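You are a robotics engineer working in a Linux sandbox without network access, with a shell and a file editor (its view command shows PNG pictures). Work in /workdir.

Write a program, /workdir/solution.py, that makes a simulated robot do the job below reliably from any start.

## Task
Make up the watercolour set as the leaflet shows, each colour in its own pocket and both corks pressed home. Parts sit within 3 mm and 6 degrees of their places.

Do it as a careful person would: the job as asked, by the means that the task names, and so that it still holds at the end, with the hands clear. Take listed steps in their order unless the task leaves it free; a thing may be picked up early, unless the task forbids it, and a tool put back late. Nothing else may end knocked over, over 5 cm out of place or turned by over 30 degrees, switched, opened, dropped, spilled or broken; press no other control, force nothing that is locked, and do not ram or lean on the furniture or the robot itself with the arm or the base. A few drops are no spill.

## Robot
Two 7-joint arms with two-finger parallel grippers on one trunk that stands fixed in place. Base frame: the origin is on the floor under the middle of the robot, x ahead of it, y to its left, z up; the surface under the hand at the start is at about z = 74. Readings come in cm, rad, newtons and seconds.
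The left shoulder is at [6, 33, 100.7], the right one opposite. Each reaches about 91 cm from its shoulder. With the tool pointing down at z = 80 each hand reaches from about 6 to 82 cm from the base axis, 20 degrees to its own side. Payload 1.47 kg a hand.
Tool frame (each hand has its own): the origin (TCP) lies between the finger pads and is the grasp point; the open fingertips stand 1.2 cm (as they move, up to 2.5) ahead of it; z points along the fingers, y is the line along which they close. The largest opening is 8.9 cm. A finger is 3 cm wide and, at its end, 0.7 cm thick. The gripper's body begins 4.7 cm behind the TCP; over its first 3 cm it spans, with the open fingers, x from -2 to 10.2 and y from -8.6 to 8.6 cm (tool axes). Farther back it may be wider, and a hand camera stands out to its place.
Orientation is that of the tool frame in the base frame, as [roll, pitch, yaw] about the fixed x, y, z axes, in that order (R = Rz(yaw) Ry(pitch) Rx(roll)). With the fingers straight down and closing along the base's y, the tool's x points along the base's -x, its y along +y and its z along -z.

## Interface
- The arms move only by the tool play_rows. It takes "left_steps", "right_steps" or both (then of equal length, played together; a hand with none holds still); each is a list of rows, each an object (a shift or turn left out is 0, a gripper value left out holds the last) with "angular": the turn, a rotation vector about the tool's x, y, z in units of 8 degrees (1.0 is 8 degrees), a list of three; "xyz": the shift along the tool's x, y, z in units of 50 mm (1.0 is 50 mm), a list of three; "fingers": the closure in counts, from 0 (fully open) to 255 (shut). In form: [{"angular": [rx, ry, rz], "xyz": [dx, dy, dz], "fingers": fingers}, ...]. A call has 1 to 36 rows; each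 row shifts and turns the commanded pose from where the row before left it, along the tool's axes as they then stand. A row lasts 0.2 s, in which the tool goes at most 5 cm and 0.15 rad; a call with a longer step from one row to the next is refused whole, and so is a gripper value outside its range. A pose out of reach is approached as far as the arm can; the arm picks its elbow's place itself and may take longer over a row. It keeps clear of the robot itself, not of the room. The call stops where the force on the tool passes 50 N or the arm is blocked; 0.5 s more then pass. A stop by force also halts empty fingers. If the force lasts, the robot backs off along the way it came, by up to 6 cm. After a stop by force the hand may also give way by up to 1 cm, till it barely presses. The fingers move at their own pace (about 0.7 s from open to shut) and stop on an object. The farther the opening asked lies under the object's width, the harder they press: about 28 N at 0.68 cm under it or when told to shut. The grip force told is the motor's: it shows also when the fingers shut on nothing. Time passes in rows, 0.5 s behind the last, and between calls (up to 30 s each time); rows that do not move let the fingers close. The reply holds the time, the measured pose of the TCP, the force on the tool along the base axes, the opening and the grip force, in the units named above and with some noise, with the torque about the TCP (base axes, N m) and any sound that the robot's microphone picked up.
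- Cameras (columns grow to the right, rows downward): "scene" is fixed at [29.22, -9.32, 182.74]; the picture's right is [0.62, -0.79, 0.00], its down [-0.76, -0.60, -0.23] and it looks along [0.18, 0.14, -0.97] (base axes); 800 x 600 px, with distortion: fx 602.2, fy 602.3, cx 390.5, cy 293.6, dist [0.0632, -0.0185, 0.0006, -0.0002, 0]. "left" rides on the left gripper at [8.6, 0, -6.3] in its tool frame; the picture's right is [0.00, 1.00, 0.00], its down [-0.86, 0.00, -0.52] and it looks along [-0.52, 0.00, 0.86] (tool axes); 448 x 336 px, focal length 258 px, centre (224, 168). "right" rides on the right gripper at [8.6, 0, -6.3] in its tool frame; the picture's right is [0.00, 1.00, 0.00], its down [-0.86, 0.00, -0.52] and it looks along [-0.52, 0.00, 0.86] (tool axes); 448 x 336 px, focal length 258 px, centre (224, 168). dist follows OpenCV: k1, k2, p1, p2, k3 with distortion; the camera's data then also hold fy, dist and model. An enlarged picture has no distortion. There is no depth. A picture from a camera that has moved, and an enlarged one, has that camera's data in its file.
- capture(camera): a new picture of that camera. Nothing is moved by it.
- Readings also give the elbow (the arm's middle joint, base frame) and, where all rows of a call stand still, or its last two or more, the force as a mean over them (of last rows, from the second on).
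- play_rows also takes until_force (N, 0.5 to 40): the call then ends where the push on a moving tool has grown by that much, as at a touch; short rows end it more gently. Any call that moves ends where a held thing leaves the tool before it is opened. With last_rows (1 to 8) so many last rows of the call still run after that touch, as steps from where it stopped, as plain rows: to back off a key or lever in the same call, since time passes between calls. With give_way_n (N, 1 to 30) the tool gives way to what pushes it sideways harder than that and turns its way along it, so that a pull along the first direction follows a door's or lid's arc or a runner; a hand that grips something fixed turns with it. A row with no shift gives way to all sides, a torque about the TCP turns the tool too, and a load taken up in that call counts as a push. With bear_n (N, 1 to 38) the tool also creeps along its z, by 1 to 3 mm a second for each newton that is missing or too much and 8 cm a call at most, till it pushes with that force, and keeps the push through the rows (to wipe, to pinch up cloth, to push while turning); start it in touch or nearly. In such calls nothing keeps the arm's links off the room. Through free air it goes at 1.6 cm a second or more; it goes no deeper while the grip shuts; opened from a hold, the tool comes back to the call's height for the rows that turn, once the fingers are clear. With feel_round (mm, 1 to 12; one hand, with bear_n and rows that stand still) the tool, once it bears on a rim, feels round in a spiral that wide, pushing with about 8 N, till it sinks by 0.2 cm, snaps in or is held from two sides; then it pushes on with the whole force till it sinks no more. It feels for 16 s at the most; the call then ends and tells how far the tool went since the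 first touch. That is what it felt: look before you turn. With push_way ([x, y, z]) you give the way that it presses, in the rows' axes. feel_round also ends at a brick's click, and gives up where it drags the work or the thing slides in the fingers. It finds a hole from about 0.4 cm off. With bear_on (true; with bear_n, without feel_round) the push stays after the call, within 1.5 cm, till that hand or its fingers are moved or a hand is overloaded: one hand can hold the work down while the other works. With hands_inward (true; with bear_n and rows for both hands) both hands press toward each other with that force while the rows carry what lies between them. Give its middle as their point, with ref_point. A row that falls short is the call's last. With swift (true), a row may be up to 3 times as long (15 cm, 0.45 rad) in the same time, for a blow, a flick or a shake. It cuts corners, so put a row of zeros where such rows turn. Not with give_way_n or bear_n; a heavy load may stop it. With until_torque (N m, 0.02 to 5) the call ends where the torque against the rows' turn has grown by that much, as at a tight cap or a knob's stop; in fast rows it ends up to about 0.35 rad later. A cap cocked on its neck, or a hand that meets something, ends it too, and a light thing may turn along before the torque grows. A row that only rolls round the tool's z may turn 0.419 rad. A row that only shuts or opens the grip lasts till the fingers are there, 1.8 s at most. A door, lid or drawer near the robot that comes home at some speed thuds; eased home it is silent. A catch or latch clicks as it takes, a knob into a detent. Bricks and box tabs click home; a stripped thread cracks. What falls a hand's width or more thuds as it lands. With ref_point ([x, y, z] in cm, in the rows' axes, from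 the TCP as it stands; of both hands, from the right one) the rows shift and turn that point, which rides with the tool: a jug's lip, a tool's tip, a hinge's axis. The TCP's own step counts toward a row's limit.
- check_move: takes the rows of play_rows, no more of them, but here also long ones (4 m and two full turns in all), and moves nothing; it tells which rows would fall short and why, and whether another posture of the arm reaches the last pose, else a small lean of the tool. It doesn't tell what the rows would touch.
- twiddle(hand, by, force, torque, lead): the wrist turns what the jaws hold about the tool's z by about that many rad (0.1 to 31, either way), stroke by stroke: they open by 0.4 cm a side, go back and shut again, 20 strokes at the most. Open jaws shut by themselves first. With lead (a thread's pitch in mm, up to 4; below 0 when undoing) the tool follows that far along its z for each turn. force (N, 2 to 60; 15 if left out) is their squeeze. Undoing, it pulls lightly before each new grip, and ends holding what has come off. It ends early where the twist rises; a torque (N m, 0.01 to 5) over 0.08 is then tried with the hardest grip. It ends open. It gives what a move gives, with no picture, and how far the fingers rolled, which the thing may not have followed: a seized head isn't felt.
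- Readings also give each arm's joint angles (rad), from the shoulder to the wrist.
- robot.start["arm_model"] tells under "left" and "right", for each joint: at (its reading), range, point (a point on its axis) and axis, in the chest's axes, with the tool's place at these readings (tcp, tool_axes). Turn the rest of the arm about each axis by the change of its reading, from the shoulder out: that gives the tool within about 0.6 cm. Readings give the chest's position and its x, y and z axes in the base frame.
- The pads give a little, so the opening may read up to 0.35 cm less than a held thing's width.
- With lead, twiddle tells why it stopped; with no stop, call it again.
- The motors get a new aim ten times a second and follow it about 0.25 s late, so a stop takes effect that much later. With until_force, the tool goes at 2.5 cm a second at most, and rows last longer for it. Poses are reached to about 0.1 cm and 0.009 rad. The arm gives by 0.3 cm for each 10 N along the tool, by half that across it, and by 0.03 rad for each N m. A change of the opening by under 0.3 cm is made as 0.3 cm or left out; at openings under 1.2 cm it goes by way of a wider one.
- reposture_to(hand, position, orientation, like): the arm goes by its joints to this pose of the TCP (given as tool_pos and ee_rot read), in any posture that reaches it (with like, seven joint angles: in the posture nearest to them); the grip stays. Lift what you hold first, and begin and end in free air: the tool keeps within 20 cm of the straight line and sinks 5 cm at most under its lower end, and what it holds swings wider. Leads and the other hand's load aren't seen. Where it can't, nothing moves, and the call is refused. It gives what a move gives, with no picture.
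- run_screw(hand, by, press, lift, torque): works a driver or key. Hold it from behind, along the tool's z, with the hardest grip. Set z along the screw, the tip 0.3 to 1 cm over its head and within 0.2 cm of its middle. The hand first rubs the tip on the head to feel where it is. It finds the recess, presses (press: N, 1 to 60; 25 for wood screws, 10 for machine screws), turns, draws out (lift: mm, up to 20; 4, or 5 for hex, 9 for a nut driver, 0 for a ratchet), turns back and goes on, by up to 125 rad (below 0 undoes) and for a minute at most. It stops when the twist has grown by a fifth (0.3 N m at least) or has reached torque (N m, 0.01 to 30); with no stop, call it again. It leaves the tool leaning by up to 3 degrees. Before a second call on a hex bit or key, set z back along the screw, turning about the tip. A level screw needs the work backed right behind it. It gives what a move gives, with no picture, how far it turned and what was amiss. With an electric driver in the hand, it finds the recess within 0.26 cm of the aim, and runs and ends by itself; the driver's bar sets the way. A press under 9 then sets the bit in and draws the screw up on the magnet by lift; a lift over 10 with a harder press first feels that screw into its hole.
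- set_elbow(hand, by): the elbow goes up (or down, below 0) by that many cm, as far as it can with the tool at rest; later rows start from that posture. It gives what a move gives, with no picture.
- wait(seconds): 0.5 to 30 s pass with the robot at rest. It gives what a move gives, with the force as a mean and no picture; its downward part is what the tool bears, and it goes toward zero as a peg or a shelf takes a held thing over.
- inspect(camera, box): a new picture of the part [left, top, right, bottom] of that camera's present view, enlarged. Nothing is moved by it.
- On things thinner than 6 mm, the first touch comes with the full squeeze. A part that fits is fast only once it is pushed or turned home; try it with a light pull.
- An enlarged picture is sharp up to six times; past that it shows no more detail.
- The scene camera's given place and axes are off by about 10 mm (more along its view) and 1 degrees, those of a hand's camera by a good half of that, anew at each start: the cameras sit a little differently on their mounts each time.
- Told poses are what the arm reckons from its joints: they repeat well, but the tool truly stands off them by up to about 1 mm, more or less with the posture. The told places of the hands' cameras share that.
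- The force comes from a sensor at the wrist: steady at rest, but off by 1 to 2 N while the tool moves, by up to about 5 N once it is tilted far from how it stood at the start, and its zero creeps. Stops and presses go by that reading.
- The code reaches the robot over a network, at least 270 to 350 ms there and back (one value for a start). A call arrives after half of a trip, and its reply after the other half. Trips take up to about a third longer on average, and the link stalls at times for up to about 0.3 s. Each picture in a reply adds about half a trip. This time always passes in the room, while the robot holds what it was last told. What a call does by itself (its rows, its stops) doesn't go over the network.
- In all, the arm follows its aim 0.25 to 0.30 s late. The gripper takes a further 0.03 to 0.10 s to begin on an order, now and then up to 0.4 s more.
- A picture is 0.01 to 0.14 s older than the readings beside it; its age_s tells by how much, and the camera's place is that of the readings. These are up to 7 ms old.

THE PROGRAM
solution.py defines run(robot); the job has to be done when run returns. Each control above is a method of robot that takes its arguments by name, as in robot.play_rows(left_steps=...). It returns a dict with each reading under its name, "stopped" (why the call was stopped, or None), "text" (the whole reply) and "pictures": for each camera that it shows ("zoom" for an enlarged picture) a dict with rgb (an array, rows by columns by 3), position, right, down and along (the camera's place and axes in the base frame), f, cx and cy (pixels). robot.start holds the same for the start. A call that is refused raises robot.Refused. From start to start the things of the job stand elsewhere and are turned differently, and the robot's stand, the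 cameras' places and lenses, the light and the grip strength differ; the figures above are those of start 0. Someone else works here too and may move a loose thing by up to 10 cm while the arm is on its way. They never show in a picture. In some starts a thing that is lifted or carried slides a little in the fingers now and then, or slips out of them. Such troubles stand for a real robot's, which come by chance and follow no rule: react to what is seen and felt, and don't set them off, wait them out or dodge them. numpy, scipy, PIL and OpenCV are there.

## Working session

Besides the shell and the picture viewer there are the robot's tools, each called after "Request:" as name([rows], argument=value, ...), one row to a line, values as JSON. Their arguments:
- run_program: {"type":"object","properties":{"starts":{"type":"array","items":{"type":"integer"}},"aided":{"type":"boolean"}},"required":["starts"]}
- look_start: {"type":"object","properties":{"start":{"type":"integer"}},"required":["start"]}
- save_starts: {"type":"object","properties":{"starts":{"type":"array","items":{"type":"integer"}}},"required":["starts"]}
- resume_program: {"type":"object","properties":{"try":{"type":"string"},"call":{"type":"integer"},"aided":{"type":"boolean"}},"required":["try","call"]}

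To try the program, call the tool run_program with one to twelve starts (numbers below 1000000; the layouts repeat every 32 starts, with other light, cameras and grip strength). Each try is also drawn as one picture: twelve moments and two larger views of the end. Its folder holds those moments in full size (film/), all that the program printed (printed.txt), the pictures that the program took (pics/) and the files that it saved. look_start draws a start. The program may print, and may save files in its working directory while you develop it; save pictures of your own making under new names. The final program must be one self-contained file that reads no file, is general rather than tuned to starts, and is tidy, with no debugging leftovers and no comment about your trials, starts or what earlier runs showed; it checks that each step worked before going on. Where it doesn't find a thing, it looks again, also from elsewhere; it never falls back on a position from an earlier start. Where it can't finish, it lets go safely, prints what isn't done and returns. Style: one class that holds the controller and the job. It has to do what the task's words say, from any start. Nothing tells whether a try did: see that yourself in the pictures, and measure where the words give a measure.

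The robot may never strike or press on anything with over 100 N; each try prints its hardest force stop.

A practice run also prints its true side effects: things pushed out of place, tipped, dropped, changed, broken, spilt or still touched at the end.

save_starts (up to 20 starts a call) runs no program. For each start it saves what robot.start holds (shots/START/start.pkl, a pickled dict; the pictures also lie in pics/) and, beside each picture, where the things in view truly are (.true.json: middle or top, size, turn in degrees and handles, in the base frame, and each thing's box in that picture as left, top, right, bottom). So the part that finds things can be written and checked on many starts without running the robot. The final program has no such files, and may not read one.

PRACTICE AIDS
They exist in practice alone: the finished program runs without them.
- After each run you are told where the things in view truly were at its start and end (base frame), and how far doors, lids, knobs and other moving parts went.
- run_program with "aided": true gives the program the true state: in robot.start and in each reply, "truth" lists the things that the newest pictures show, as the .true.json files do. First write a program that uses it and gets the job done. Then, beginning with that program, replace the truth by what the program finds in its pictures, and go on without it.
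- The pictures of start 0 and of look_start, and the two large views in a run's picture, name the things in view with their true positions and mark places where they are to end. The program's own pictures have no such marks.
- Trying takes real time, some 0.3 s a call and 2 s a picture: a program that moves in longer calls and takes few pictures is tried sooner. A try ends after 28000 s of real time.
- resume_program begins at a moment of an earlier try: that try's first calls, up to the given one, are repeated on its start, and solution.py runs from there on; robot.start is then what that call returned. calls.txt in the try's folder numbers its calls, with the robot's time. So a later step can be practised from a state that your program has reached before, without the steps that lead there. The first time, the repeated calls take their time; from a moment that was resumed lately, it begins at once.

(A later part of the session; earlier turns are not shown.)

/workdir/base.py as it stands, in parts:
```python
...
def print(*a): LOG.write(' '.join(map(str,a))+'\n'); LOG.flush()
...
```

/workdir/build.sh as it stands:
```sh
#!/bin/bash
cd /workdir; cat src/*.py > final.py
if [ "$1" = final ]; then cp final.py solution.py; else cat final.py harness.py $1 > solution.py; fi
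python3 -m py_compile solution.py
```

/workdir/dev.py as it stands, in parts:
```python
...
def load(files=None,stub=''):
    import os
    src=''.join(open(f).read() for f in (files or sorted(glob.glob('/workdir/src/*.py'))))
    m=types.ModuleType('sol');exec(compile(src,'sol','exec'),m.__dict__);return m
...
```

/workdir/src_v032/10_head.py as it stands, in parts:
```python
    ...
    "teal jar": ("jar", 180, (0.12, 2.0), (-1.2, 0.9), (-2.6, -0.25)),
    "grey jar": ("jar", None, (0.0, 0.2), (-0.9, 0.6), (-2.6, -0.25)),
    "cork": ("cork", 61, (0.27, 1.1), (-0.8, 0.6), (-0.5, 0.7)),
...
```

```bash
cd /workdir && cat > t83.py <<'E'
import pickle,numpy as np,collections
R=pickle.load(open('/tmp/jars.pkl','rb'))
G=[r for r in R if r[2]=='grey jar' and r[3]<1.0]
print(len(G),collections.Counter(r[11] for r in G))
for r in G:
    if r[11]!='grey jar' and r[4]>0.6: print(r[0],r[1],np.round(r[3:11],2),r[11])
print('--- others that would pass with wider bounds')
for r in R:
    if not(r[2]=='grey jar' and r[3]<1.0) and not r[12] and r[6]<0.25 and 0.6<r[7]<0.95 and r[10]-r[7]<-0.25 and r[11] is None: print(r[0],r[1],r[2],np.round(r[3:11],2))
T=[r for r in R if r[2]=='teal jar' and r[3]<1.0]
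print(len(T),collections.Counter(r[11] for r in T))
for r in T:
    if r[11]!='teal jar' and r[4]>0.6: print(r[0],r[1],np.round(r[3:11],2),r[11])
E
python3 t83.py | head -100
```

```text
531 Counter({'grey jar': 510, None: 21})
015_start28 38 [ 3.0000e-02  9.2000e-01 -1.3647e+02  1.1000e-01  6.3000e-01 -1.0677e+02
  1.0000e-02 -7.3000e-01] None
018_start12 15 [   0.26    0.84 -118.27    0.14    0.59 -118.67    0.14    0.68] None
019_start48 17 [ 2.000e-01  9.600e-01 -1.161e+02  2.100e-01  6.700e-01 -7.115e+01
  3.000e-02 -7.300e-01] None
019_start55 17 [ 2.0000e-02  9.7000e-01 -1.2543e+02  1.9000e-01  7.0000e-01 -5.1030e+01
  2.0000e-02 -7.5000e-01] None
021_start75 19 [   0.33    0.86 -115.41    0.26    0.46 -118.13    0.25    0.53] None
021_start75 25 [   0.19    0.9  -115.28    0.2     0.44 -113.49    0.18   -0.46] None
021_start81 25 [ 1.2000e-01  9.6000e-01 -1.2540e+02  2.1000e-01  7.5000e-01 -1.0685e+02
  2.0000e-02 -9.0000e-01] None
021_start81 29 [ 8.0000e-02  9.6000e-01 -1.2402e+02  1.9000e-01  7.5000e-01 -9.0390e+01
  3.0000e-02 -7.8000e-01] None
028_start1008 17 [ 8.0000e-02  9.7000e-01 -1.2038e+02  1.7000e-01  7.7000e-01 -1.0197e+02
  3.0000e-02 -7.6000e-01] None
028_start1008 23 [ 2.0000e-02  9.8000e-01 -1.5164e+02  8.0000e-02  6.6000e-01  1.1410e+01
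  4.0000e-02 -1.0000e+00] None
027_start1072 17 [ 8.000e-02  9.600e-01 -1.144e+02  1.900e-01  6.600e-01 -2.586e+01
  3.000e-02 -7.600e-01] None
028_start107 19 [   0.38    0.85 -112.58    0.18    0.36 -115.41    0.2     0.47] None
036_start135 15 [ 3.0000e-02  9.6000e-01 -1.1154e+02  1.0000e-01  6.2000e-01  5.9420e+01
  4.0000e-02 -1.0400e+00] None
029_start140 15 [   0.31    0.88 -117.52    0.15    0.64 -121.1     0.15    0.63] None
031_start203 19 [   0.51    0.81 -115.4     0.15    0.34 -118.45    0.17    0.5 ] None
032_start299 19 [   0.43    0.88 -112.99    0.19    0.48 -114.89    0.18    0.56] None
032_start311 17 [ 1.1000e-01  9.6000e-01 -1.2224e+02  1.8000e-01  6.5000e-01 -2.1850e+01
  1.0000e-02 -7.6000e-01] None
032_start311 23 [ 1.1000e-01  9.6000e-01 -1.2152e+02  1.4000e-01  6.9000e-01  1.7436e+02
  1.0000e-02 -1.0500e+00] None
032_start331 19 [   0.31    0.85 -113.78    0.15    0.37 -116.33    0.19    0.34] None
038_start416 15 [ 1.2000e-01  9.7000e-01 -1.3964e+02  1.5000e-01  6.3000e-01  3.8240e+01
  7.0000e-02 -9.1000e-01] None
038_start427 19 [   0.33    0.85 -115.95    0.2     0.48 -116.82    0.18    0.43] None
--- others that would pass with wider bounds
014_start0 15 dish [ 1.473e+01  9.700e-01 -1.185e+02  9.000e-02  6.500e-01  5.295e+01
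  5.000e-02 -9.300e-01]
012_start18 19 teal jar [ 1.4000e-01  8.7000e-01 -1.2579e+02  1.6000e-01  6.5000e-01 -1.2614e+02
  1.0000e-01  1.7000e-01]
021_start68 15 teal jar [ 3.0000e-02  8.4000e-01 -1.2331e+02  1.7000e-01  6.3000e-01 -1.1859e+02
  1.2000e-01  3.5000e-01]
596 Counter({'teal jar': 581, None: 10, 'grey jar': 5})
012_start18 19 [ 1.4000e-01  8.7000e-01 -1.2579e+02  1.6000e-01  6.5000e-01 -1.2614e+02
  1.0000e-01  1.7000e-01] None
011_start4 15 [   0.34    0.85 -129.4     0.19    0.43 -120.79    0.17    0.51] None
018_start6 44 [ 2.2000e-01  8.4000e-01 -1.4194e+02  3.0000e-02  3.8000e-01  1.5356e+02
  2.3000e-01 -8.9000e-01] grey jar
019_start47 31 [ 2.4000e-01  9.1000e-01 -1.3809e+02  1.1000e-01  5.0000e-01  1.5872e+02
  1.3000e-01 -8.3000e-01] grey jar
020_start15 31 [ 4.0000e-01  7.3000e-01 -1.4754e+02  1.1000e-01  4.3000e-01  1.6259e+02
  1.9000e-01 -6.8000e-01] grey jar
021_start68 15 [ 3.0000e-02  8.4000e-01 -1.2331e+02  1.7000e-01  6.3000e-01 -1.1859e+02
  1.2000e-01  3.5000e-01] None
021_start75 17 [ 7.0000e-02  9.2000e-01 -1.5311e+02  3.4000e-01  2.8000e-01 -1.5020e+02
  2.5000e-01 -6.7000e-01] None
021_start82 19 [ 2.3000e-01  8.5000e-01 -1.2659e+02  1.0000e-01  6.0000e-01 -1.2869e+02
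  1.0000e-01  2.3000e-01] grey jar
021_start85 17 [ 5.0000e-02  8.7000e-01 -1.4669e+02  2.9000e-01  3.4000e-01 -1.3028e+02
  2.1000e-01 -3.6000e-01] None
037_start1045 17 [ 1.0000e-02  8.8000e-01 -1.4458e+02  2.9000e-01  2.8000e-01 -1.2543e+02
  2.0000e-01 -3.6000e-01] None
027_start1074 19 [   0.35    0.87 -127.96    0.16    0.57 -125.59    0.13    0.42] None
028_start107 17 [ 1.0000e-01  9.3000e-01 -1.5567e+02  2.8000e-01  2.8000e-01 -1.4428e+02
  1.9000e-01 -4.7000e-01] None
032_start299 17 [ 3.0000e-02  9.4000e-01 -1.5500e+02  3.0000e-01  3.4000e-01 -1.4374e+02
  1.9000e-01 -5.0000e-01] None
032_start306 19 [ 2.1000e-01  8.6000e-01 -1.3136e+02  1.0000e-01  5.1000e-01 -1.2230e+02
  7.0000e-02  1.8000e-01] grey jar
038_start420 15 [   0.25    0.85 -139.59    0.17    0.44 -120.66    0.14    0.48] None
```

```bash
cd /workdir && sed -i 's/"grey jar": ("jar", None, (0.0, 0.2), (-0.9, 0.6), (-2.6, -0.25))/"grey jar": ("jar", None, (0.0, 0.2), (-0.9, 0.9), (-2.6, -0.25))/' src/10_head.py && grep -n '"grey jar": ("jar", None' src/10_head.py && python3 t81.py 038_start416 40.2 -31.25 jar 63 && cat src/20_init.py src/30_geom.py src/40_motion.py
```

```text
73:    "grey jar": ("jar", None, (0.0, 0.2), (-0.9, 0.9), (-2.6, -0.25)),
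15 right 0.97 [ 40.2  -31.25] first [-137.88    0.15    0.63] second [35.18  0.06 -0.87] grey jar [('grey jar', 0.97, np.float64(0.92))] [('grey jar', 0.97), ('black pan', 0.54)]
23 right 0.93 [ 40.2 -31.1] first [-141.95    0.17    0.6 ] second [ 0.92  0.03 -0.87] grey jar [('grey jar', 0.93, np.float64(0.84))] [('grey jar', 0.93), ('black pan', 0.48)]
27 right 0.56 [ 40.2  -31.25] first [-110.87    0.06    0.24] second [ 6.21  0.02 -0.85] grey jar [('grey jar', 0.56, np.float64(0.39))] [('grey jar', 0.56)]
44 left 0.44 [ 40.35 -30.5 ] first [-74.93   0.03   0.12] second [-110.03    0.05   -0.31] grey jar [] [('black pan', 0.46)]
61 right 0.60 [ 40.05 -31.7 ] first [-27.48   0.03   0.08] second [ 0.72  0.02 -0.85] grey jar [('grey jar', 0.6, np.float64(0.37))] [('grey jar', 0.6)]


class WatercolourJob:
    """Finds the parts with the hand cameras and puts them into the block, one at a time."""

    def __init__(self, robot):
        self.robot = robot
        self.readings = dict(robot.start)
        self.bias = {hand: np.zeros(3) for hand in SIDE}   # the camera's reckoning less the arm's
        self.command = {hand: self.told_pose(hand) for hand in SIDE}
        self.stance = {}
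        self.home_angles = {}
        self.told_offset = {hand: self.camera_offset(hand) for hand in SIDE}
        self.mount_error = {hand: np.eye(4) for hand in SIDE}
        self.table_colour = {}
        self.block = None
        self.leaflet = None
        self.table_outline = None
        self.loose = {}         # name: pose, of what stands on the table
        self.astray = {}        # name: where it was last, of the parts that may lie anyhow
        self.lying = {}         # name: pose, of those that were found but couldn't be taken
        self.misses = dict.fromkeys(PARTS, 0)       # grips in a row that came to nothing
        self.tries = dict.fromkeys(itertools.product(PARTS, SIDE), 0)
        self.placed = set()
        self.held = None        # name and pose in the tool's frame
        self.hand = None        # the hand that is out over the table

    # ------------------------------------------------------------------ geometry

    @staticmethod
    def pose(place=(0, 0, 0), turn=(0, 0, 0)):
        """The pose with this place and this rotation vector."""
        result = np.eye(4)
        result[:3, :3] = cv2.Rodrigues(np.array(turn, float))[0]
        result[:3, 3] = place
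        return result

    @staticmethod
    def apply(pose, points):
        return np.asarray(points, float) @ pose[:3, :3].T + pose[:3, 3]

    @staticmethod
    def yaw(pose):
        return np.arctan2(pose[1, 0], pose[0, 0])

    @staticmethod
    def wrap(angle, period=2 * np.pi):
        return (angle + period / 2) % period - period / 2

    def upright(self, x, y, z, yaw=0.0):
        return self.pose((x, y, z), (0, 0, yaw))

    def tool_pose(self, stance):
        x, y, z, heading, tilt = stance
        return self.upright(x, y, z, heading) @ self.pose(turn=(0, -tilt, 0)) @ np.diag([1.0, -1, -1, 1])

    @staticmethod
    def ring(radius, z, x=0.0, y=0.0, count=36):
        """Points on a level circle, each with its tangent."""
        a = np.arange(count) * 2 * np.pi / count
        return np.c_[x + radius * np.cos(a), y + radius * np.sin(a), z + 0 * a, -np.sin(a), np.cos(a), 0 * a]

    @staticmethod
    def rectangle(half_x, half_y, z, x=0.0, y=0.0, step=0.3):
        """Points on a level rectangle, each with its tangent."""
        rows = []
        for sign in (-1, 1):
            rows += [(x + sign * half_x, y + t, z, 0, sign, 0)
                     for t in np.linspace(0.25 - half_y, half_y - 0.25, int(2 * half_y / step))]
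            rows += [(x + t, y + sign * half_y, z, -sign, 0, 0)
                     for t in np.linspace(0.25 - half_x, half_x - 0.25, int(2 * half_x / step))]
        return np.array(rows)

    def top_edges(self, kind):
        """The edges on a thing's top face, in its own frame."""
        top = BODY[kind][3]
        if kind == "pan":
            return self.rectangle(1.1, 1.6, top)
        if kind == "jar":
            return np.vstack([self.ring(1.75, top), self.ring(1.36, top)])
        if kind == "cork":
            return self.ring(1.58, top)
        if kind == "dish":
            return np.vstack([self.ring(2.62, top), self.ring(2.3, top)])
        if kind == "holder":
            return self.rectangle(3.0, 3.0, top)
        edges = [self.rectangle(15.0, 7.0, top, step=0.5)]
        for part, (x, y, _) in PARTS.values():
            half_x, half_y = BODY[part][0] + 0.09, BODY[part][1] + 0.09
            if part == "pan":
                edges.append(self.rectangle(half_x, half_y, top, x, y, 0.4))
            elif part in ("jar", "dish"):
                edges.append(self.ring(half_x, top, x, y))
        return np.vstack(edges)

    @staticmethod
    def facing(edges, camera, sign=1):
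        """Those of these level edges whose outer side faces the camera; with a sign of -1, the others."""
        toward = camera[:2] - edges[:, :2]
        cosine = (edges[:, 4] * toward[:, 0] - edges[:, 3] * toward[:, 1]) / np.linalg.norm(toward, axis=1)
        return edges[sign * (cosine - 0.15) > 0]

    def load_edges(self, kind, camera):
        """The edges of a held part that a camera at this place sees, all in the part's own frame."""
        def rings(*sizes):
            return np.vstack([self.ring(radius, z, count=48) for radius, z in sizes])

        if kind == "pan":
            foot, rim, paint = (self.rectangle(1.3 - inset, 1.8 - inset, z, step=0.2)
                                for inset, z in ((0.025, 0.025), (0.04, 1.775), (0.2, 1.8)))
            return np.vstack([self.facing(foot, camera), self.facing(rim, camera, -1), paint])
        if kind == "jar":
            return np.vstack([self.facing(rings((1.89, 0)), camera), rings((1.75, 4.0), (1.36, 4.0))])
        if kind == "dish":
            return np.vstack([self.facing(rings((2.59, 0.02)), camera), rings((2.6, 1.9), (2.3, 1.9))])
        if kind == "cork":
            return np.vstack([self.facing(rings((1.585, 0.91)), camera), self.facing(rings((1.54, 2.1)), camera, -1)])
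        sides = [(0, y, z, 0, 0, 1) for y in (-0.59, 0.59) for z in np.arange(0.4, 4.5, 0.25)]
        arcs = rings((0.58, 0), (0.56, 8.0), (0.56, 9.6))
        return np.vstack([sides, arcs[arcs[:, 0] > 0.3]])

    def outline(self, kind, camera):
        """All edges of a part that a camera at this place sees, in the part's own frame."""
        def lines(spots, low, high):
            return np.array([(x, y, z, 0, 0, 1) for x, y in spots for z in np.arange(low + 0.2, high, 0.35)])

        if kind == "pan":
            corners = itertools.product((-1.28, 1.28), (-1.78, 1.78))
            edges = [self.rectangle(1.28, 1.78, z, step=0.4) for z in (0.0, 1.8)]
            edges += [lines(corners, 0.0, 1.8), self.rectangle(1.1, 1.6, 1.8, step=0.6)]
        else:
            mouth = {"jar": 1.36, "dish": 2.3}.get(kind)
            edges = [self.ring(mouth, CYLINDERS[kind][0][2], count=24)] if mouth else []
            for radius, low, high in CYLINDERS[kind]:
                spread = np.arccos(radius / max(np.linalg.norm(camera[:2]), radius))
                sides = np.arctan2(camera[1], camera[0]) + np.array([-spread, spread])
                edges += [self.ring(radius, z, count=int(16 * radius)) for z in (low, high)]
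                edges.append(lines(radius * np.c_[np.cos(sides), np.sin(sides)], low, high))
        edges = np.vstack(edges)
        toward = camera - edges[:, :3]
        toward /= np.linalg.norm(toward, axis=1, keepdims=True)
        x, y, z = (edges[:, None, :3] + np.geomspace(0.1, 3, 6)[:, None] * toward[:, None]).T
        if kind == "pan":
            inside = (abs(x) < 1.27) & (abs(y) < 1.77) & (abs(z - 0.9) < 0.89)
        else:
            inside = np.any([(np.hypot(x, y) < radius - 0.01) & (low + 0.01 < z) & (z < high - 0.01)
                             for radius, low, high in CYLINDERS[kind]], 0)
        return edges[~inside.any(0)]

    def hull(self, kind):
        """Points round the foot and the top of a thing's body, in its own frame."""
        half_x, half_y, radius, top = BODY[kind]
        if not radius:
            return np.array(list(itertools.product((-half_x, 0, half_x), (-half_y, 0, half_y), (0, top))))
        foot = [(radius, 0)]
        if kind == "cork":
            (neck, _, shoulder), _ = CYLINDERS[kind]
            foot = [(neck, 0), (radius, shoulder)]
        return np.vstack([self.ring(*size, count=12)[:, :3] for size in (*foot, (radius, top))])

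    # ------------------------------------------------------------------ moving

    def call(self, control, **arguments):
        reply = getattr(self.robot, control)(**arguments)
        self.readings.update(reply)
        return reply

    def told_pose(self, hand):
        turn = Rotation.from_euler("xyz", self.readings[hand + "_ee_rot"]).as_rotvec()
        return self.pose(self.readings[hand + "_tool_pos"] + self.bias[hand], turn)

    def opening(self, hand):
        return self.readings[hand + "_opening"]

    @staticmethod
    def fingertip(opening):
        """How far the fingertips stand ahead of the TCP at this opening."""
        return np.sqrt(5.5 ** 2 - (opening / 2 - 0.9) ** 2) - 3.0

    @staticmethod
    def counts(opening):
        return int(np.clip(round(255 * (1 - opening / 8.9)), 0, 255))

    @staticmethod
    def between(stances, step, turn):
        """The way through these stances in steps of at most step cm and turn rad, without the first."""
        way = []
        for a, b in itertools.pairwise(np.array(stances, float)):
            count = int(max(np.linalg.norm((b - a)[:3]) / step, np.linalg.norm((b - a)[3:]) / turn)) + 1
            way += list(np.linspace(a, b, count + 1)[1:])
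        return way

    @staticmethod
    def turn_between(a, b):
        """The rotation vector, in the axes of pose a, that leads to pose b."""
        return Rotation.from_matrix(a[:3, :3].T @ b[:3, :3]).as_rotvec()

    def play(self, hand, poses, opening=None, give=0.4, **options):
        """Plays rows through these poses. Tells whether the call ran through and the tool got within give."""
        start = self.command[hand]
        shift, turn = (np.linalg.inv(start) @ poses[0])[:3, 3], self.turn_between(start, poses[0])
        count = int(max(np.linalg.norm(shift) / 4.9, np.linalg.norm(turn) / 0.145)) + 1
        poses = [start @ self.pose(shift * k / count, turn * k / count) for k in range(1, count)] + poses
        for first in range(0, len(poses), 36):
            chain = [self.command[hand]] + poses[first:first + 36]
            rows = [{"xyz": ((np.linalg.inv(a) @ b)[:3, 3] / 5).tolist(),
                     "angular": (np.degrees(self.turn_between(a, b)) / 8).tolist()}
                    for a, b in itertools.pairwise(chain)]
            if opening is not None:
                rows[0]["fingers"] = self.counts(opening)
            stopped = self.call("play_rows", **{hand + "_steps": rows}, **options)["stopped"]
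            told = self.told_pose(hand)
            if stopped or np.linalg.norm(told[:3, 3] - chain[-1][:3, 3]) > give:
                self.resume_from(hand, told, chain, "until_force" in options and "as was asked" in str(stopped))
                return False
            self.command[hand] = chain[-1]
        return True

    def resume_from(self, hand, told, chain, on_line):
        """After a call that ended early, takes the commanded pose to be where the tool got."""
        place, way = told[:3, 3], (chain[-1] - chain[0])[:3, 3]
        if on_line:
            place = chain[0][:3, 3] + way * ((place - chain[0][:3, 3]) @ way) / (way @ way)
        if max(np.linalg.norm(self.turn_between(chain[0], pose)) for pose in chain) < 0.001:
            self.stance[hand] = np.r_[place, self.stance[hand][3:]]
            self.command[hand] = self.pose(place - chain[0][:3, 3]) @ chain[0]
        else:
            outward = self.outward(hand, place)
            heading = outward + self.wrap(np.arctan2(told[0, 1], -told[1, 1]) - outward)
            self.stance[hand], self.command[hand] = np.r_[place, heading, np.arctan2(told[2, 0], -told[2, 2])], told

    def move(self, hand, *stances, step=4.0, **options):
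        """Moves the tool in straight lines through these stances."""
        way = self.between([self.stance[hand], *stances], step, 0.13)
        if not self.play(hand, [self.tool_pose(stance) for stance in way], **options):
            return False
        self.stance[hand] = way[-1]
        return True

    def shift(self, hand, by, **options):
        return self.move(hand, self.stance[hand] + np.r_[by, 0, 0], **options)

    def grip(self, hand, opening):
        self.call("play_rows", **{hand + "_steps": [{"fingers": self.counts(opening)}]})

    def touch_down(self, hand, depth, force):
        """Lowers the tool gently by up to depth. Tells whether it met something."""
        return not self.shift(hand, -depth * UP, step=0.12, until_force=force)

    def joint_frames(self, hand, angles):
        """The tool's pose, and each joint's axis with a point on it, at these joint angles."""
        model = self.robot.start["arm_model"][hand]
        frame, points, axes = self.pose(self.robot.start["chest position"]), [], []
        for axis, point, reading, angle in zip(model["axis"], model["point"], model["at"], angles):
            points.append(self.apply(frame, point))
            axes.append(frame[:3, :3] @ axis)
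            turn = self.pose(turn=np.multiply(axis, angle - reading))
            turn[:3, 3] = point - turn[:3, :3] @ point
            frame = frame @ turn
        tool = self.pose(model["tcp"])
        tool[:3, :3] = np.transpose(model["tool_axes"])
        return frame @ tool, np.array(points), np.array(axes)

    def ease(self, hand, angles, stances):
        """Follows these stances as the arm does, by the least joint motion. Gives the least room that the
        joints keep to their ends, to a folded elbow and to a straight wrist."""
        low, high = np.transpose(self.robot.start["arm_model"][hand]["range"])
        low[5], high[3], least = 0.0, 3.0, np.inf
        for stance in self.between(stances, 3.0, 0.1):
            goal, (tool, points, axes) = self.tool_pose(stance), self.joint_frames(hand, angles)
            slopes = np.vstack([np.cross(axes, tool[:3, 3] - points).T / 100, axes.T])
            error = np.r_[(goal - tool)[:3, 3] / 100, tool[:3, :3] @ self.turn_between(tool, goal)]
            angles = angles + slopes.T @ np.linalg.solve(slopes @ slopes.T + 1e-4 * np.eye(6), error)
            least = min(least, *(angles - low), *(high - angles))
        return least

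    def shoulder(self, hand):
        return np.add(self.robot.start["chest position"], self.robot.start["arm_model"][hand]["point"][0])

    def home(self, hand):
        return np.array([50.0, 48.0 * SIDE[hand], 108.0, 0.0, 0.0])

    def take_posture(self, hand, swing):
        """Takes the arm home by its joints, with the elbow swung outward by so much from straight up."""
        goal = self.tool_pose(self.home(hand))

        def misfit(angles):
            tool, points, _ = self.joint_frames(hand, angles)
            arm, elbow = points[4] - points[0], points[3] - points[0]
            outward = np.cross(UP, arm) * SIDE[hand]
            upward = np.cross(arm, outward) * SIDE[hand] / np.linalg.norm(arm)
            swung = np.arctan2(elbow @ outward, elbow @ upward)
            return np.r_[tool[:3, 3] - goal[:3, 3], 10 * (tool - goal)[:3, :3].ravel(), 10 * (swung - swing)]

        like = self.home_angles[hand] = least_squares(misfit, [-1.5, 0.6, 1.6, 1.7, -0.5, 1.4, 0.3]).x
        try:
            self.call("reposture_to", hand=hand, position=goal[:3, 3].tolist(), like=like.tolist(),
                      orientation=Rotation.from_matrix(goal[:3, :3]).as_euler("xyz").tolist())
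        except self.robot.Refused:
            return False
        self.command[hand], self.stance[hand] = goal, self.home(hand)
        return True

    def get_ready(self, hand):
        """Lifts the tool well clear of everything and takes it home, in a posture that leaves all joints room."""
        start = self.told_pose(hand)
        self.command[hand], self.stance[hand] = start, np.array([45, 40 * SIDE[hand], 110, 0, 0.0])
        corners = [(*start[:3, 3], 0, 0), (*start[:2, 3], 110, 0, 0), self.stance[hand]]
        self.play(hand, [self.pose(s[:3] - start[:3, 3]) @ start for s in self.between(corners, 4.0, 1.0)])
        for swing in (0.6, 0.3, 0.6, 0.8, 0.6, 0.15, 0.6):
            if self.take_posture(hand, swing) and swing == 0.6:
                return
        self.move(hand, self.home(hand))

    def use(self, hand, *stances):
        """Makes this the hand that is out over the table (None: neither), in a fit posture for these stances."""
        if self.hand not in (None, hand):
            other = self.hand
            self.travel(other, self.home(other))
            if self.readings[other + "_joint angles"][1] < 0.2:
                self.get_ready(other)
        self.hand = hand
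        if stances and not self.held:
            now = self.ease(hand, self.readings[hand + "_joint angles"], [self.stance[hand], *stances])
            if now < 0.2 and self.ease(hand, self.home_angles[hand], [self.home(hand), *stances]) > now + 0.1:
                self.get_ready(hand)

    def travel(self, hand, goal, opening=None):
        """Takes the tool to a stance along a way that keeps it and its load clear of everything."""
        for last_try in (bool(self.held), True):
            way = self.find_way(hand, self.stance[hand], np.array(goal), max(self.opening(hand), opening or 0))
            if way is not None and self.move(hand, *way, opening=opening, step=3.0 if self.held else 4.5):
                return True
            if last_try:
                return False
            self.get_ready(hand)

    def look(self, hand, at=None):
        """A picture from the hand's camera; with at, enlarged to just take in these points."""
        if at is None:
            view = self.as_view(hand, self.call("capture", camera=hand)["pictures"][hand])
            self.bias[hand] += 0.3 * (view["tool"] - self.told_pose(hand))[:3, 3]
            off = (view["tool"] - self.command[hand])[:3, 3]
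            off -= 0.6 * np.clip(off, -0.08, 0.08)
            self.command[hand] = self.pose(off) @ self.command[hand]
            self.stance[hand] = self.stance[hand] + np.r_[off, 0, 0]
            return view
        lens = self.robot.start["pictures"][hand]
        local = self.apply(np.linalg.inv(self.told_pose(hand) @ MOUNT @ self.mount_error[hand]), at)
        pixels = local[:, :2] / local[:, 2:] * lens["f"] + (lens["cx"], lens["cy"])
        size = np.array(lens["rgb"].shape[1::-1])
        half = size * min(0.5, ((np.ptp(pixels, axis=0) / 2 + 16) / size).max())
        middle = np.clip((pixels.min(0) + pixels.max(0)) / 2, half, size - half)
        box = np.r_[middle - half, middle + half].round().astype(int).tolist()
        return self.as_view(hand, self.call("inspect", camera=hand, box=box)["pictures"]["zoom"])
```

```bash
cd /workdir && cat src/70_plan.py src/90_run.py; sed -n 252,275p src/80_job.py
```

```text
    # ------------------------------------------------------------------ planning

    def seat(self, name):
        """The pose that a part has in the finished set."""
        return self.block @ self.pose(PARTS[name][1])

    def socket(self):
        return self.block @ self.pose((*PARTS["brush"][1][:2], BODY["block"][3]))

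    def standing(self, name):
        """A loose part's pose; the brush stands in its holder."""
        if name == "brush" and "holder" in self.loose and name not in self.astray:
            return self.loose["holder"] @ self.pose(0.6 * UP)
        return self.loose.get(name)

    def bodies(self, without=()):
        """Kind and pose of all that is known to stand on the table or in the block."""
        things = {**self.loose, **self.lying}
        if self.block is not None:
            things.update({name: self.seat(name) for name in self.placed}, block=self.block, socket=self.socket())
        if "brush" not in self.placed and self.standing("brush") is not None:
            things["brush"] = self.standing("brush")
        without = (*without, self.held and self.held[0])
        return [(self.kind(name), pose) for name, pose in things.items() if name not in without]

    def body_distance(self, points, kind, pose):
        """How far the points lie beside or over a body."""
        half_x, half_y, radius, top = BODY[kind]
        local = self.apply(np.linalg.inv(pose), points)
        out = abs(local[..., :2]) - (half_x - radius, half_y - radius)
        beside = np.linalg.norm(np.maximum(out, 0), axis=-1) + np.minimum(out.max(-1), 0) - radius
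        return np.maximum(beside, abs(local[..., 2] - top / 2) - top / 2)

    def leaflet_distance(self, points):
        x, y, z = np.moveaxis(self.apply(np.linalg.inv(self.leaflet), points), -1, 0)
        ahead = (z * LEAFLET_LEAN - x) / np.hypot(1, LEAFLET_LEAN)
        return np.max([ahead, abs(y) - LEAFLET_HALF, z - LEAFLET_HEIGHT, x - 20], 0)

    def hand_points(self, opening):
        """Points on the hand's outside, each with the extra room that it is given."""
        half, tip = opening / 2, self.fingertip(opening)
        finger = [(0, tip, 0), (0.7, tip, 0), (0.75, tip - 1.2, 0), (1.35, tip - 1.6, 0), (1.5, tip - 3.8, 0.2),
                  (2.5, -2.3, 0.5), (3.6, -3.5, 0.5), (4.8, -4.8, 0.5)]
        points = [(x, sign * (half + y), z, room) for x in np.linspace(-1.5, 1.5, 5) for sign in (-1, 1)
                  for y, z, room in finger]
        boxes = [((-2.6, 0, 2.6), (-4.8, -2.4, 0, 2.4, 4.8), (-4.3,)), ((-3.7, 3.7), (-5, -2.5, 0, 2.5, 5), (-9, -13)),
                 ((-5.5,), (-3, -1, 1, 3), (-6.1, -9.9)), ((7.0, 8.7, 10.3), (-1.3, 1.3), (-4.6, -7.5)),
                 ((5.0,), (0,), (-8.2,)), ((-4.5, 4.5), (-4.5, 0, 4.5), (-18, -23, -28))]
        return np.array(points + [(*point, 0.6) for box in boxes for point in itertools.product(*box)])

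    def clearance(self, stances, opening, without=(), load=()):
        """For each stance the least room round the hand and its load (points in the tool's frame)."""
        points = np.vstack([self.hand_points(opening), *(np.r_[point, 0.01] for point in load)])
        world = np.array([self.apply(self.tool_pose(stance), points[:, :3]) for stance in stances])
        room = np.where(points[:, 3] > 0, world[..., 2] - TABLE, 9.0)
        for kind, pose in self.bodies(without):
            room = np.minimum(room, self.body_distance(world, kind, pose) - (0.4 if kind == "brush" else 0.0))
        if self.leaflet is not None:
            room = np.minimum(room, self.leaflet_distance(world) - 0.8)
        return (room - points[:, 3]).min(1)

    def spare_reach(self, hand, stances):
        """For each stance how much farther the arm could stretch."""
        spare = []
        for stance in stances:
            along = self.tool_pose(stance)[:3, 2]
            out = stance[:3] - 24.7 * along - self.shoulder(hand)
            lengthwise = out @ along
            spare.append(ARM_LENGTH - np.hypot(np.linalg.norm(out - lengthwise * along) - 7.6, lengthwise))
        return np.array(spare)

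    def strain(self, hand, stances):
        """For each stance by how much the tool points too far along the forearm, where the wrist loses a freedom."""
        out = stances[:, :2] - self.shoulder(hand)[:2]
        along = np.sin(stances[:, 4]) * np.cos(stances[:, 3] - np.arctan2(out[:, 1], out[:, 0]))
        return np.maximum(along - 0.42 - 0.014 * np.maximum(np.linalg.norm(out, axis=1) - 55, 0), 0)

    def outward(self, hand, place):
        return np.arctan2(*(place[:2] - self.shoulder(hand)[:2])[::-1])

    def find_way(self, hand, start, goal, opening):
        """The lowest clear way between two stances, drawn back toward the shoulder if need be.

        Where an end is tight, the way has to gain room as it leaves that spot sideways.
        """
        load = self.apply(self.held[1], self.hull(self.kind(self.held[0]))) if self.held else ()
        ends = np.array([start, goal])
        tight = self.clearance(ends, opening, load=load) - 0.05
        spare = min(0.5, self.spare_reach(hand, ends).min() - 0.05)
        short = np.linalg.norm((goal - start)[:2]) < 3 and abs(goal[3] - start[3]) < 0.2
        lowest = max(start[2], goal[2], 0 if self.held or short else TABLE + 17.5)
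        for rise, back in sorted(itertools.product(np.arange(0, 32, 2.0), (0, 3, 7, 14)), key=sum):
            corners = []
            for end in ends:
                angle = self.outward(hand, end)
                corners.append(np.r_[end[:2] - back * np.array([np.cos(angle), np.sin(angle)]), lowest + rise, end[3:]])
            way = np.array(self.between([start, *corners, goal], 1.5, 0.12))
            gained = np.linalg.norm(way[:, None, :2] - ends[:, :2], axis=2) * np.where(tight < 0, 2.0, 0.2)
            wanted = np.minimum((tight + gained).min(1), 1.2)
            if self.spare_reach(hand, way).min() >= spare and (self.clearance(way, opening, load=load) >= wanted).all():
                return [*corners, goal]
        return None

    def grasp_stance(self, pose, grasp, heading):
        """The stance that holds a part, standing at this pose, with this grasp."""
        tilt = grasp["tilt"]
        tips = pose[:3, 3] + grasp["ahead"] * np.array([np.cos(heading), np.sin(heading), 0])
        tips[2] += grasp["height"] + 1.5 * abs(np.sin(tilt))
        along = self.tool_pose((0, 0, 0, heading, tilt))[:3, 2]
        return np.r_[tips - along * self.fingertip(grasp["width"]), heading, tilt]

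    def grasps(self, kind, for_seat):
        """The grasps of a kind: high ones that leave it free to enter its seat, or deep ones."""
        turns = (0.0, np.pi / 2) if kind == "pan" else (None,)
        tilts = np.radians(np.arange(0, MOST_TILT[kind] + 1 if for_seat else 55, 6))
        for turn, tilt in itertools.product(turns, tilts):
            height = GRIP_HEIGHT[kind] if for_seat else {"jar": 1.2, "cork": 0.6 if tilt < 0.4 else 0.3}.get(kind, 0.3)
            ahead = 2.0 * np.sin(tilt) if for_seat and kind in ("pan", "dish", "cork") else 0.0
            yield {"turn": turn, "tilt": tilt, "height": height, "ahead": ahead,
                   "width": 2 * BODY[kind][0 if turn else 1]}

    def best_heading(self, hand, name, pose, grasp, play, without, near=None):
        """Cost and heading of the best way to hold a part at this pose, with the fingers play wider."""
        outward = self.outward(hand, pose[:3, 3])
        if grasp["turn"] is None:
            offsets = np.radians(np.arange(-105, 106, 15))
        else:
            offsets = self.wrap(self.yaw(pose) + grasp["turn"] + np.array([0, np.pi]) - outward)
        if near is not None:
            offsets = offsets[[abs(outward + offsets - near).argmin()]]
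        stances = np.array([self.grasp_stance(pose, grasp, outward + offset) for offset in offsets])
        lifted = stances + np.r_[RISE[self.kind(name)] * UP, 0, 0]
        spare = np.minimum(self.spare_reach(hand, stances), self.spare_reach(hand, lifted))
        if spare.max() < 0:
            return np.inf, 0.0
        room = self.clearance(stances, grasp["width"] + play, without)
        cost = 0.3 * offsets ** 2 + 0.5 * np.maximum(3 - spare, 0) ** 2 + 6 * np.maximum(1 - room, 0) ** 2
        cost += 80 * self.strain(hand, stances) ** 2
        cost[(spare < 0) | (room < 0.1) | (abs(offsets) > 2.05)] = np.inf
        return cost.min(), outward + offsets[cost.argmin()]

    def plan_move(self, name, source, goal=None):
        """The best hand and grasp to take a part from source to its seat, or to a goal on the table."""
        kind, plans = self.kind(name), []
        under = (name, "block", CORKED.get(name), kind == "brush" and "socket") if goal is None else (name,)
        target = self.seat(name) if goal is None else goal
        for hand, grasp in itertools.product(SIDE, self.grasps(kind, goal is None)):
            put_cost, put_heading = self.best_heading(hand, name, target, grasp, 0.6, under)
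            if put_cost == np.inf:
                continue
            for play in (1.4, 0.8):
                pick_cost, heading = self.best_heading(hand, name, source, grasp, play, (name,))
                cost = put_cost + pick_cost + 12 * grasp["tilt"] ** 2 + 2 * (1.4 - play)
                cost += 0.7 * (hand != self.hand) + 0.8 * self.tries[name, hand] ** 2
                plans.append({"cost": cost, "hand": hand, "grasp": grasp, "play": play, "heading": heading,
                              "put_heading": put_heading, "goal": goal})
        plan = min(plans, key=lambda p: p["cost"], default=None)
        return plan if plan and plan["cost"] < np.inf else None

    def free_spots(self, name, near, count=12):
        """Roomy spots on the table, the handiest first."""
        spots = np.array([(x, y, TABLE) for x in np.arange(36, 80, 1.5) for y in np.arange(-50, 51, 1.5)
                          if cv2.pointPolygonTest(self.table_outline, (x, y), False) >= 0])
        room = np.min([self.body_distance(spots + (pose[2, 3] - TABLE) * UP, kind, pose) - 4 * (kind == "brush")
                       for kind, pose in self.bodies((name,))], 0)
        if self.leaflet is not None:
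            room = np.minimum(room, self.leaflet_distance(spots) - 3)
        cost = np.linalg.norm(spots[:, :2] - near[:2], axis=1) + 6 * np.maximum(6.5 - room, 0)
        chosen = []
        for index in np.argsort(cost):
            if room[index] > 3.4 and len(chosen) < count and all(np.linalg.norm(spots[index] - c) > 4 for c in chosen):
                chosen.append(spots[index])
        return chosen

    def plan(self, name):
        """How to move a part next: into its seat, or first to a spot from which that is easier."""
        source = self.standing(name)
        direct = self.plan_move(name, source)
        if name == "brush" or (direct and direct["cost"] < 6):
            return direct
        best, least = direct, direct["cost"] if direct else np.inf
        for spot in self.free_spots(name, np.array([48.0, 0.0])):
            for yaw in (0.0, np.pi / 2) if self.kind(name) == "pan" else (0.0,):
                goal = self.upright(*spot, yaw)
                second = self.plan_move(name, goal)
                first = second and second["cost"] + 3 < least and self.plan_move(name, source, goal)
                if first and second["cost"] + 0.3 * first["cost"] + 3 < least:
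                    best, least = first, second["cost"] + 0.3 * first["cost"] + 3
        return best


def run(robot):
    WatercolourJob(robot).run()
        """Comes down to this stance, grips the part and lifts it. Tells whether it is in the hand."""
        rise = np.r_[RISE[self.kind(name)] * UP, 0, 0]
        self.misses[name] += 1
        self.move(hand, stance + rise * 0.8)
        if self.move(hand, stance, step=0.5, until_force=5):
            self.grip(hand, width - 0.8)
            self.held = name, inside
            self.loose.pop(name, None)
            self.astray.pop(name, None)
            if self.holding(hand):
                self.misses[name] = 0
                self.move(hand, stance + rise * 0.6, step=1.5)
                return self.holding(hand)
        self.move(hand, stance + rise)
        return False

    def pick(self, name, plan):
        """Looks at a standing part from just above and takes it. Tells whether it is in the hand."""
        hand, grasp, kind = plan["hand"], plan["grasp"], self.kind(name)
        expected, sought = self.standing(name), "holder" if name == "brush" else name
        above = self.grasp_stance(expected, grasp, plan["heading"]) + np.r_[RISE[kind] * UP, 0, 0]
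        target = self.seat(name) if plan["goal"] is None else plan["goal"]
        self.use(hand, above, self.grasp_stance(target, grasp, plan["put_heading"]))
        if not self.travel(hand, above, grasp["width"] + plan["play"]):
```

```bash
cd /workdir && ./build.sh final && wc solution.py && grep -nE "open\(|pickle|print\(|import |start [0-9]|TODO|debug" solution.py; awk 'length>120' solution.py | wc -l; python3 -m pyflakes solution.py 2>&1 | head; cp solution.py /tmp/solution_v039.py
```

```text
  1907  12844 107841 solution.py
7:import itertools
9:import cv2
10:import numpy as np
11:from scipy.optimize import least_squares
12:from scipy.spatial.transform import Rotation
681:    def is_print(self, sighting):
698:            if apart and sighting["merit"] > 0.3 and not self.is_print(sighting):
822:            blocks += [s for s in self.sight(view, "block", self.aim_point(view), 30) if not self.is_print(s)]
1888:                    print(f"A move with the {name} was refused: {refusal}")
1901:            print(f"A move was refused: {refusal}")
1903:        print("Not done: " + ", ".join(missing) if missing else "The set is made up.")
0
python3.13: No module named pyflakes
```

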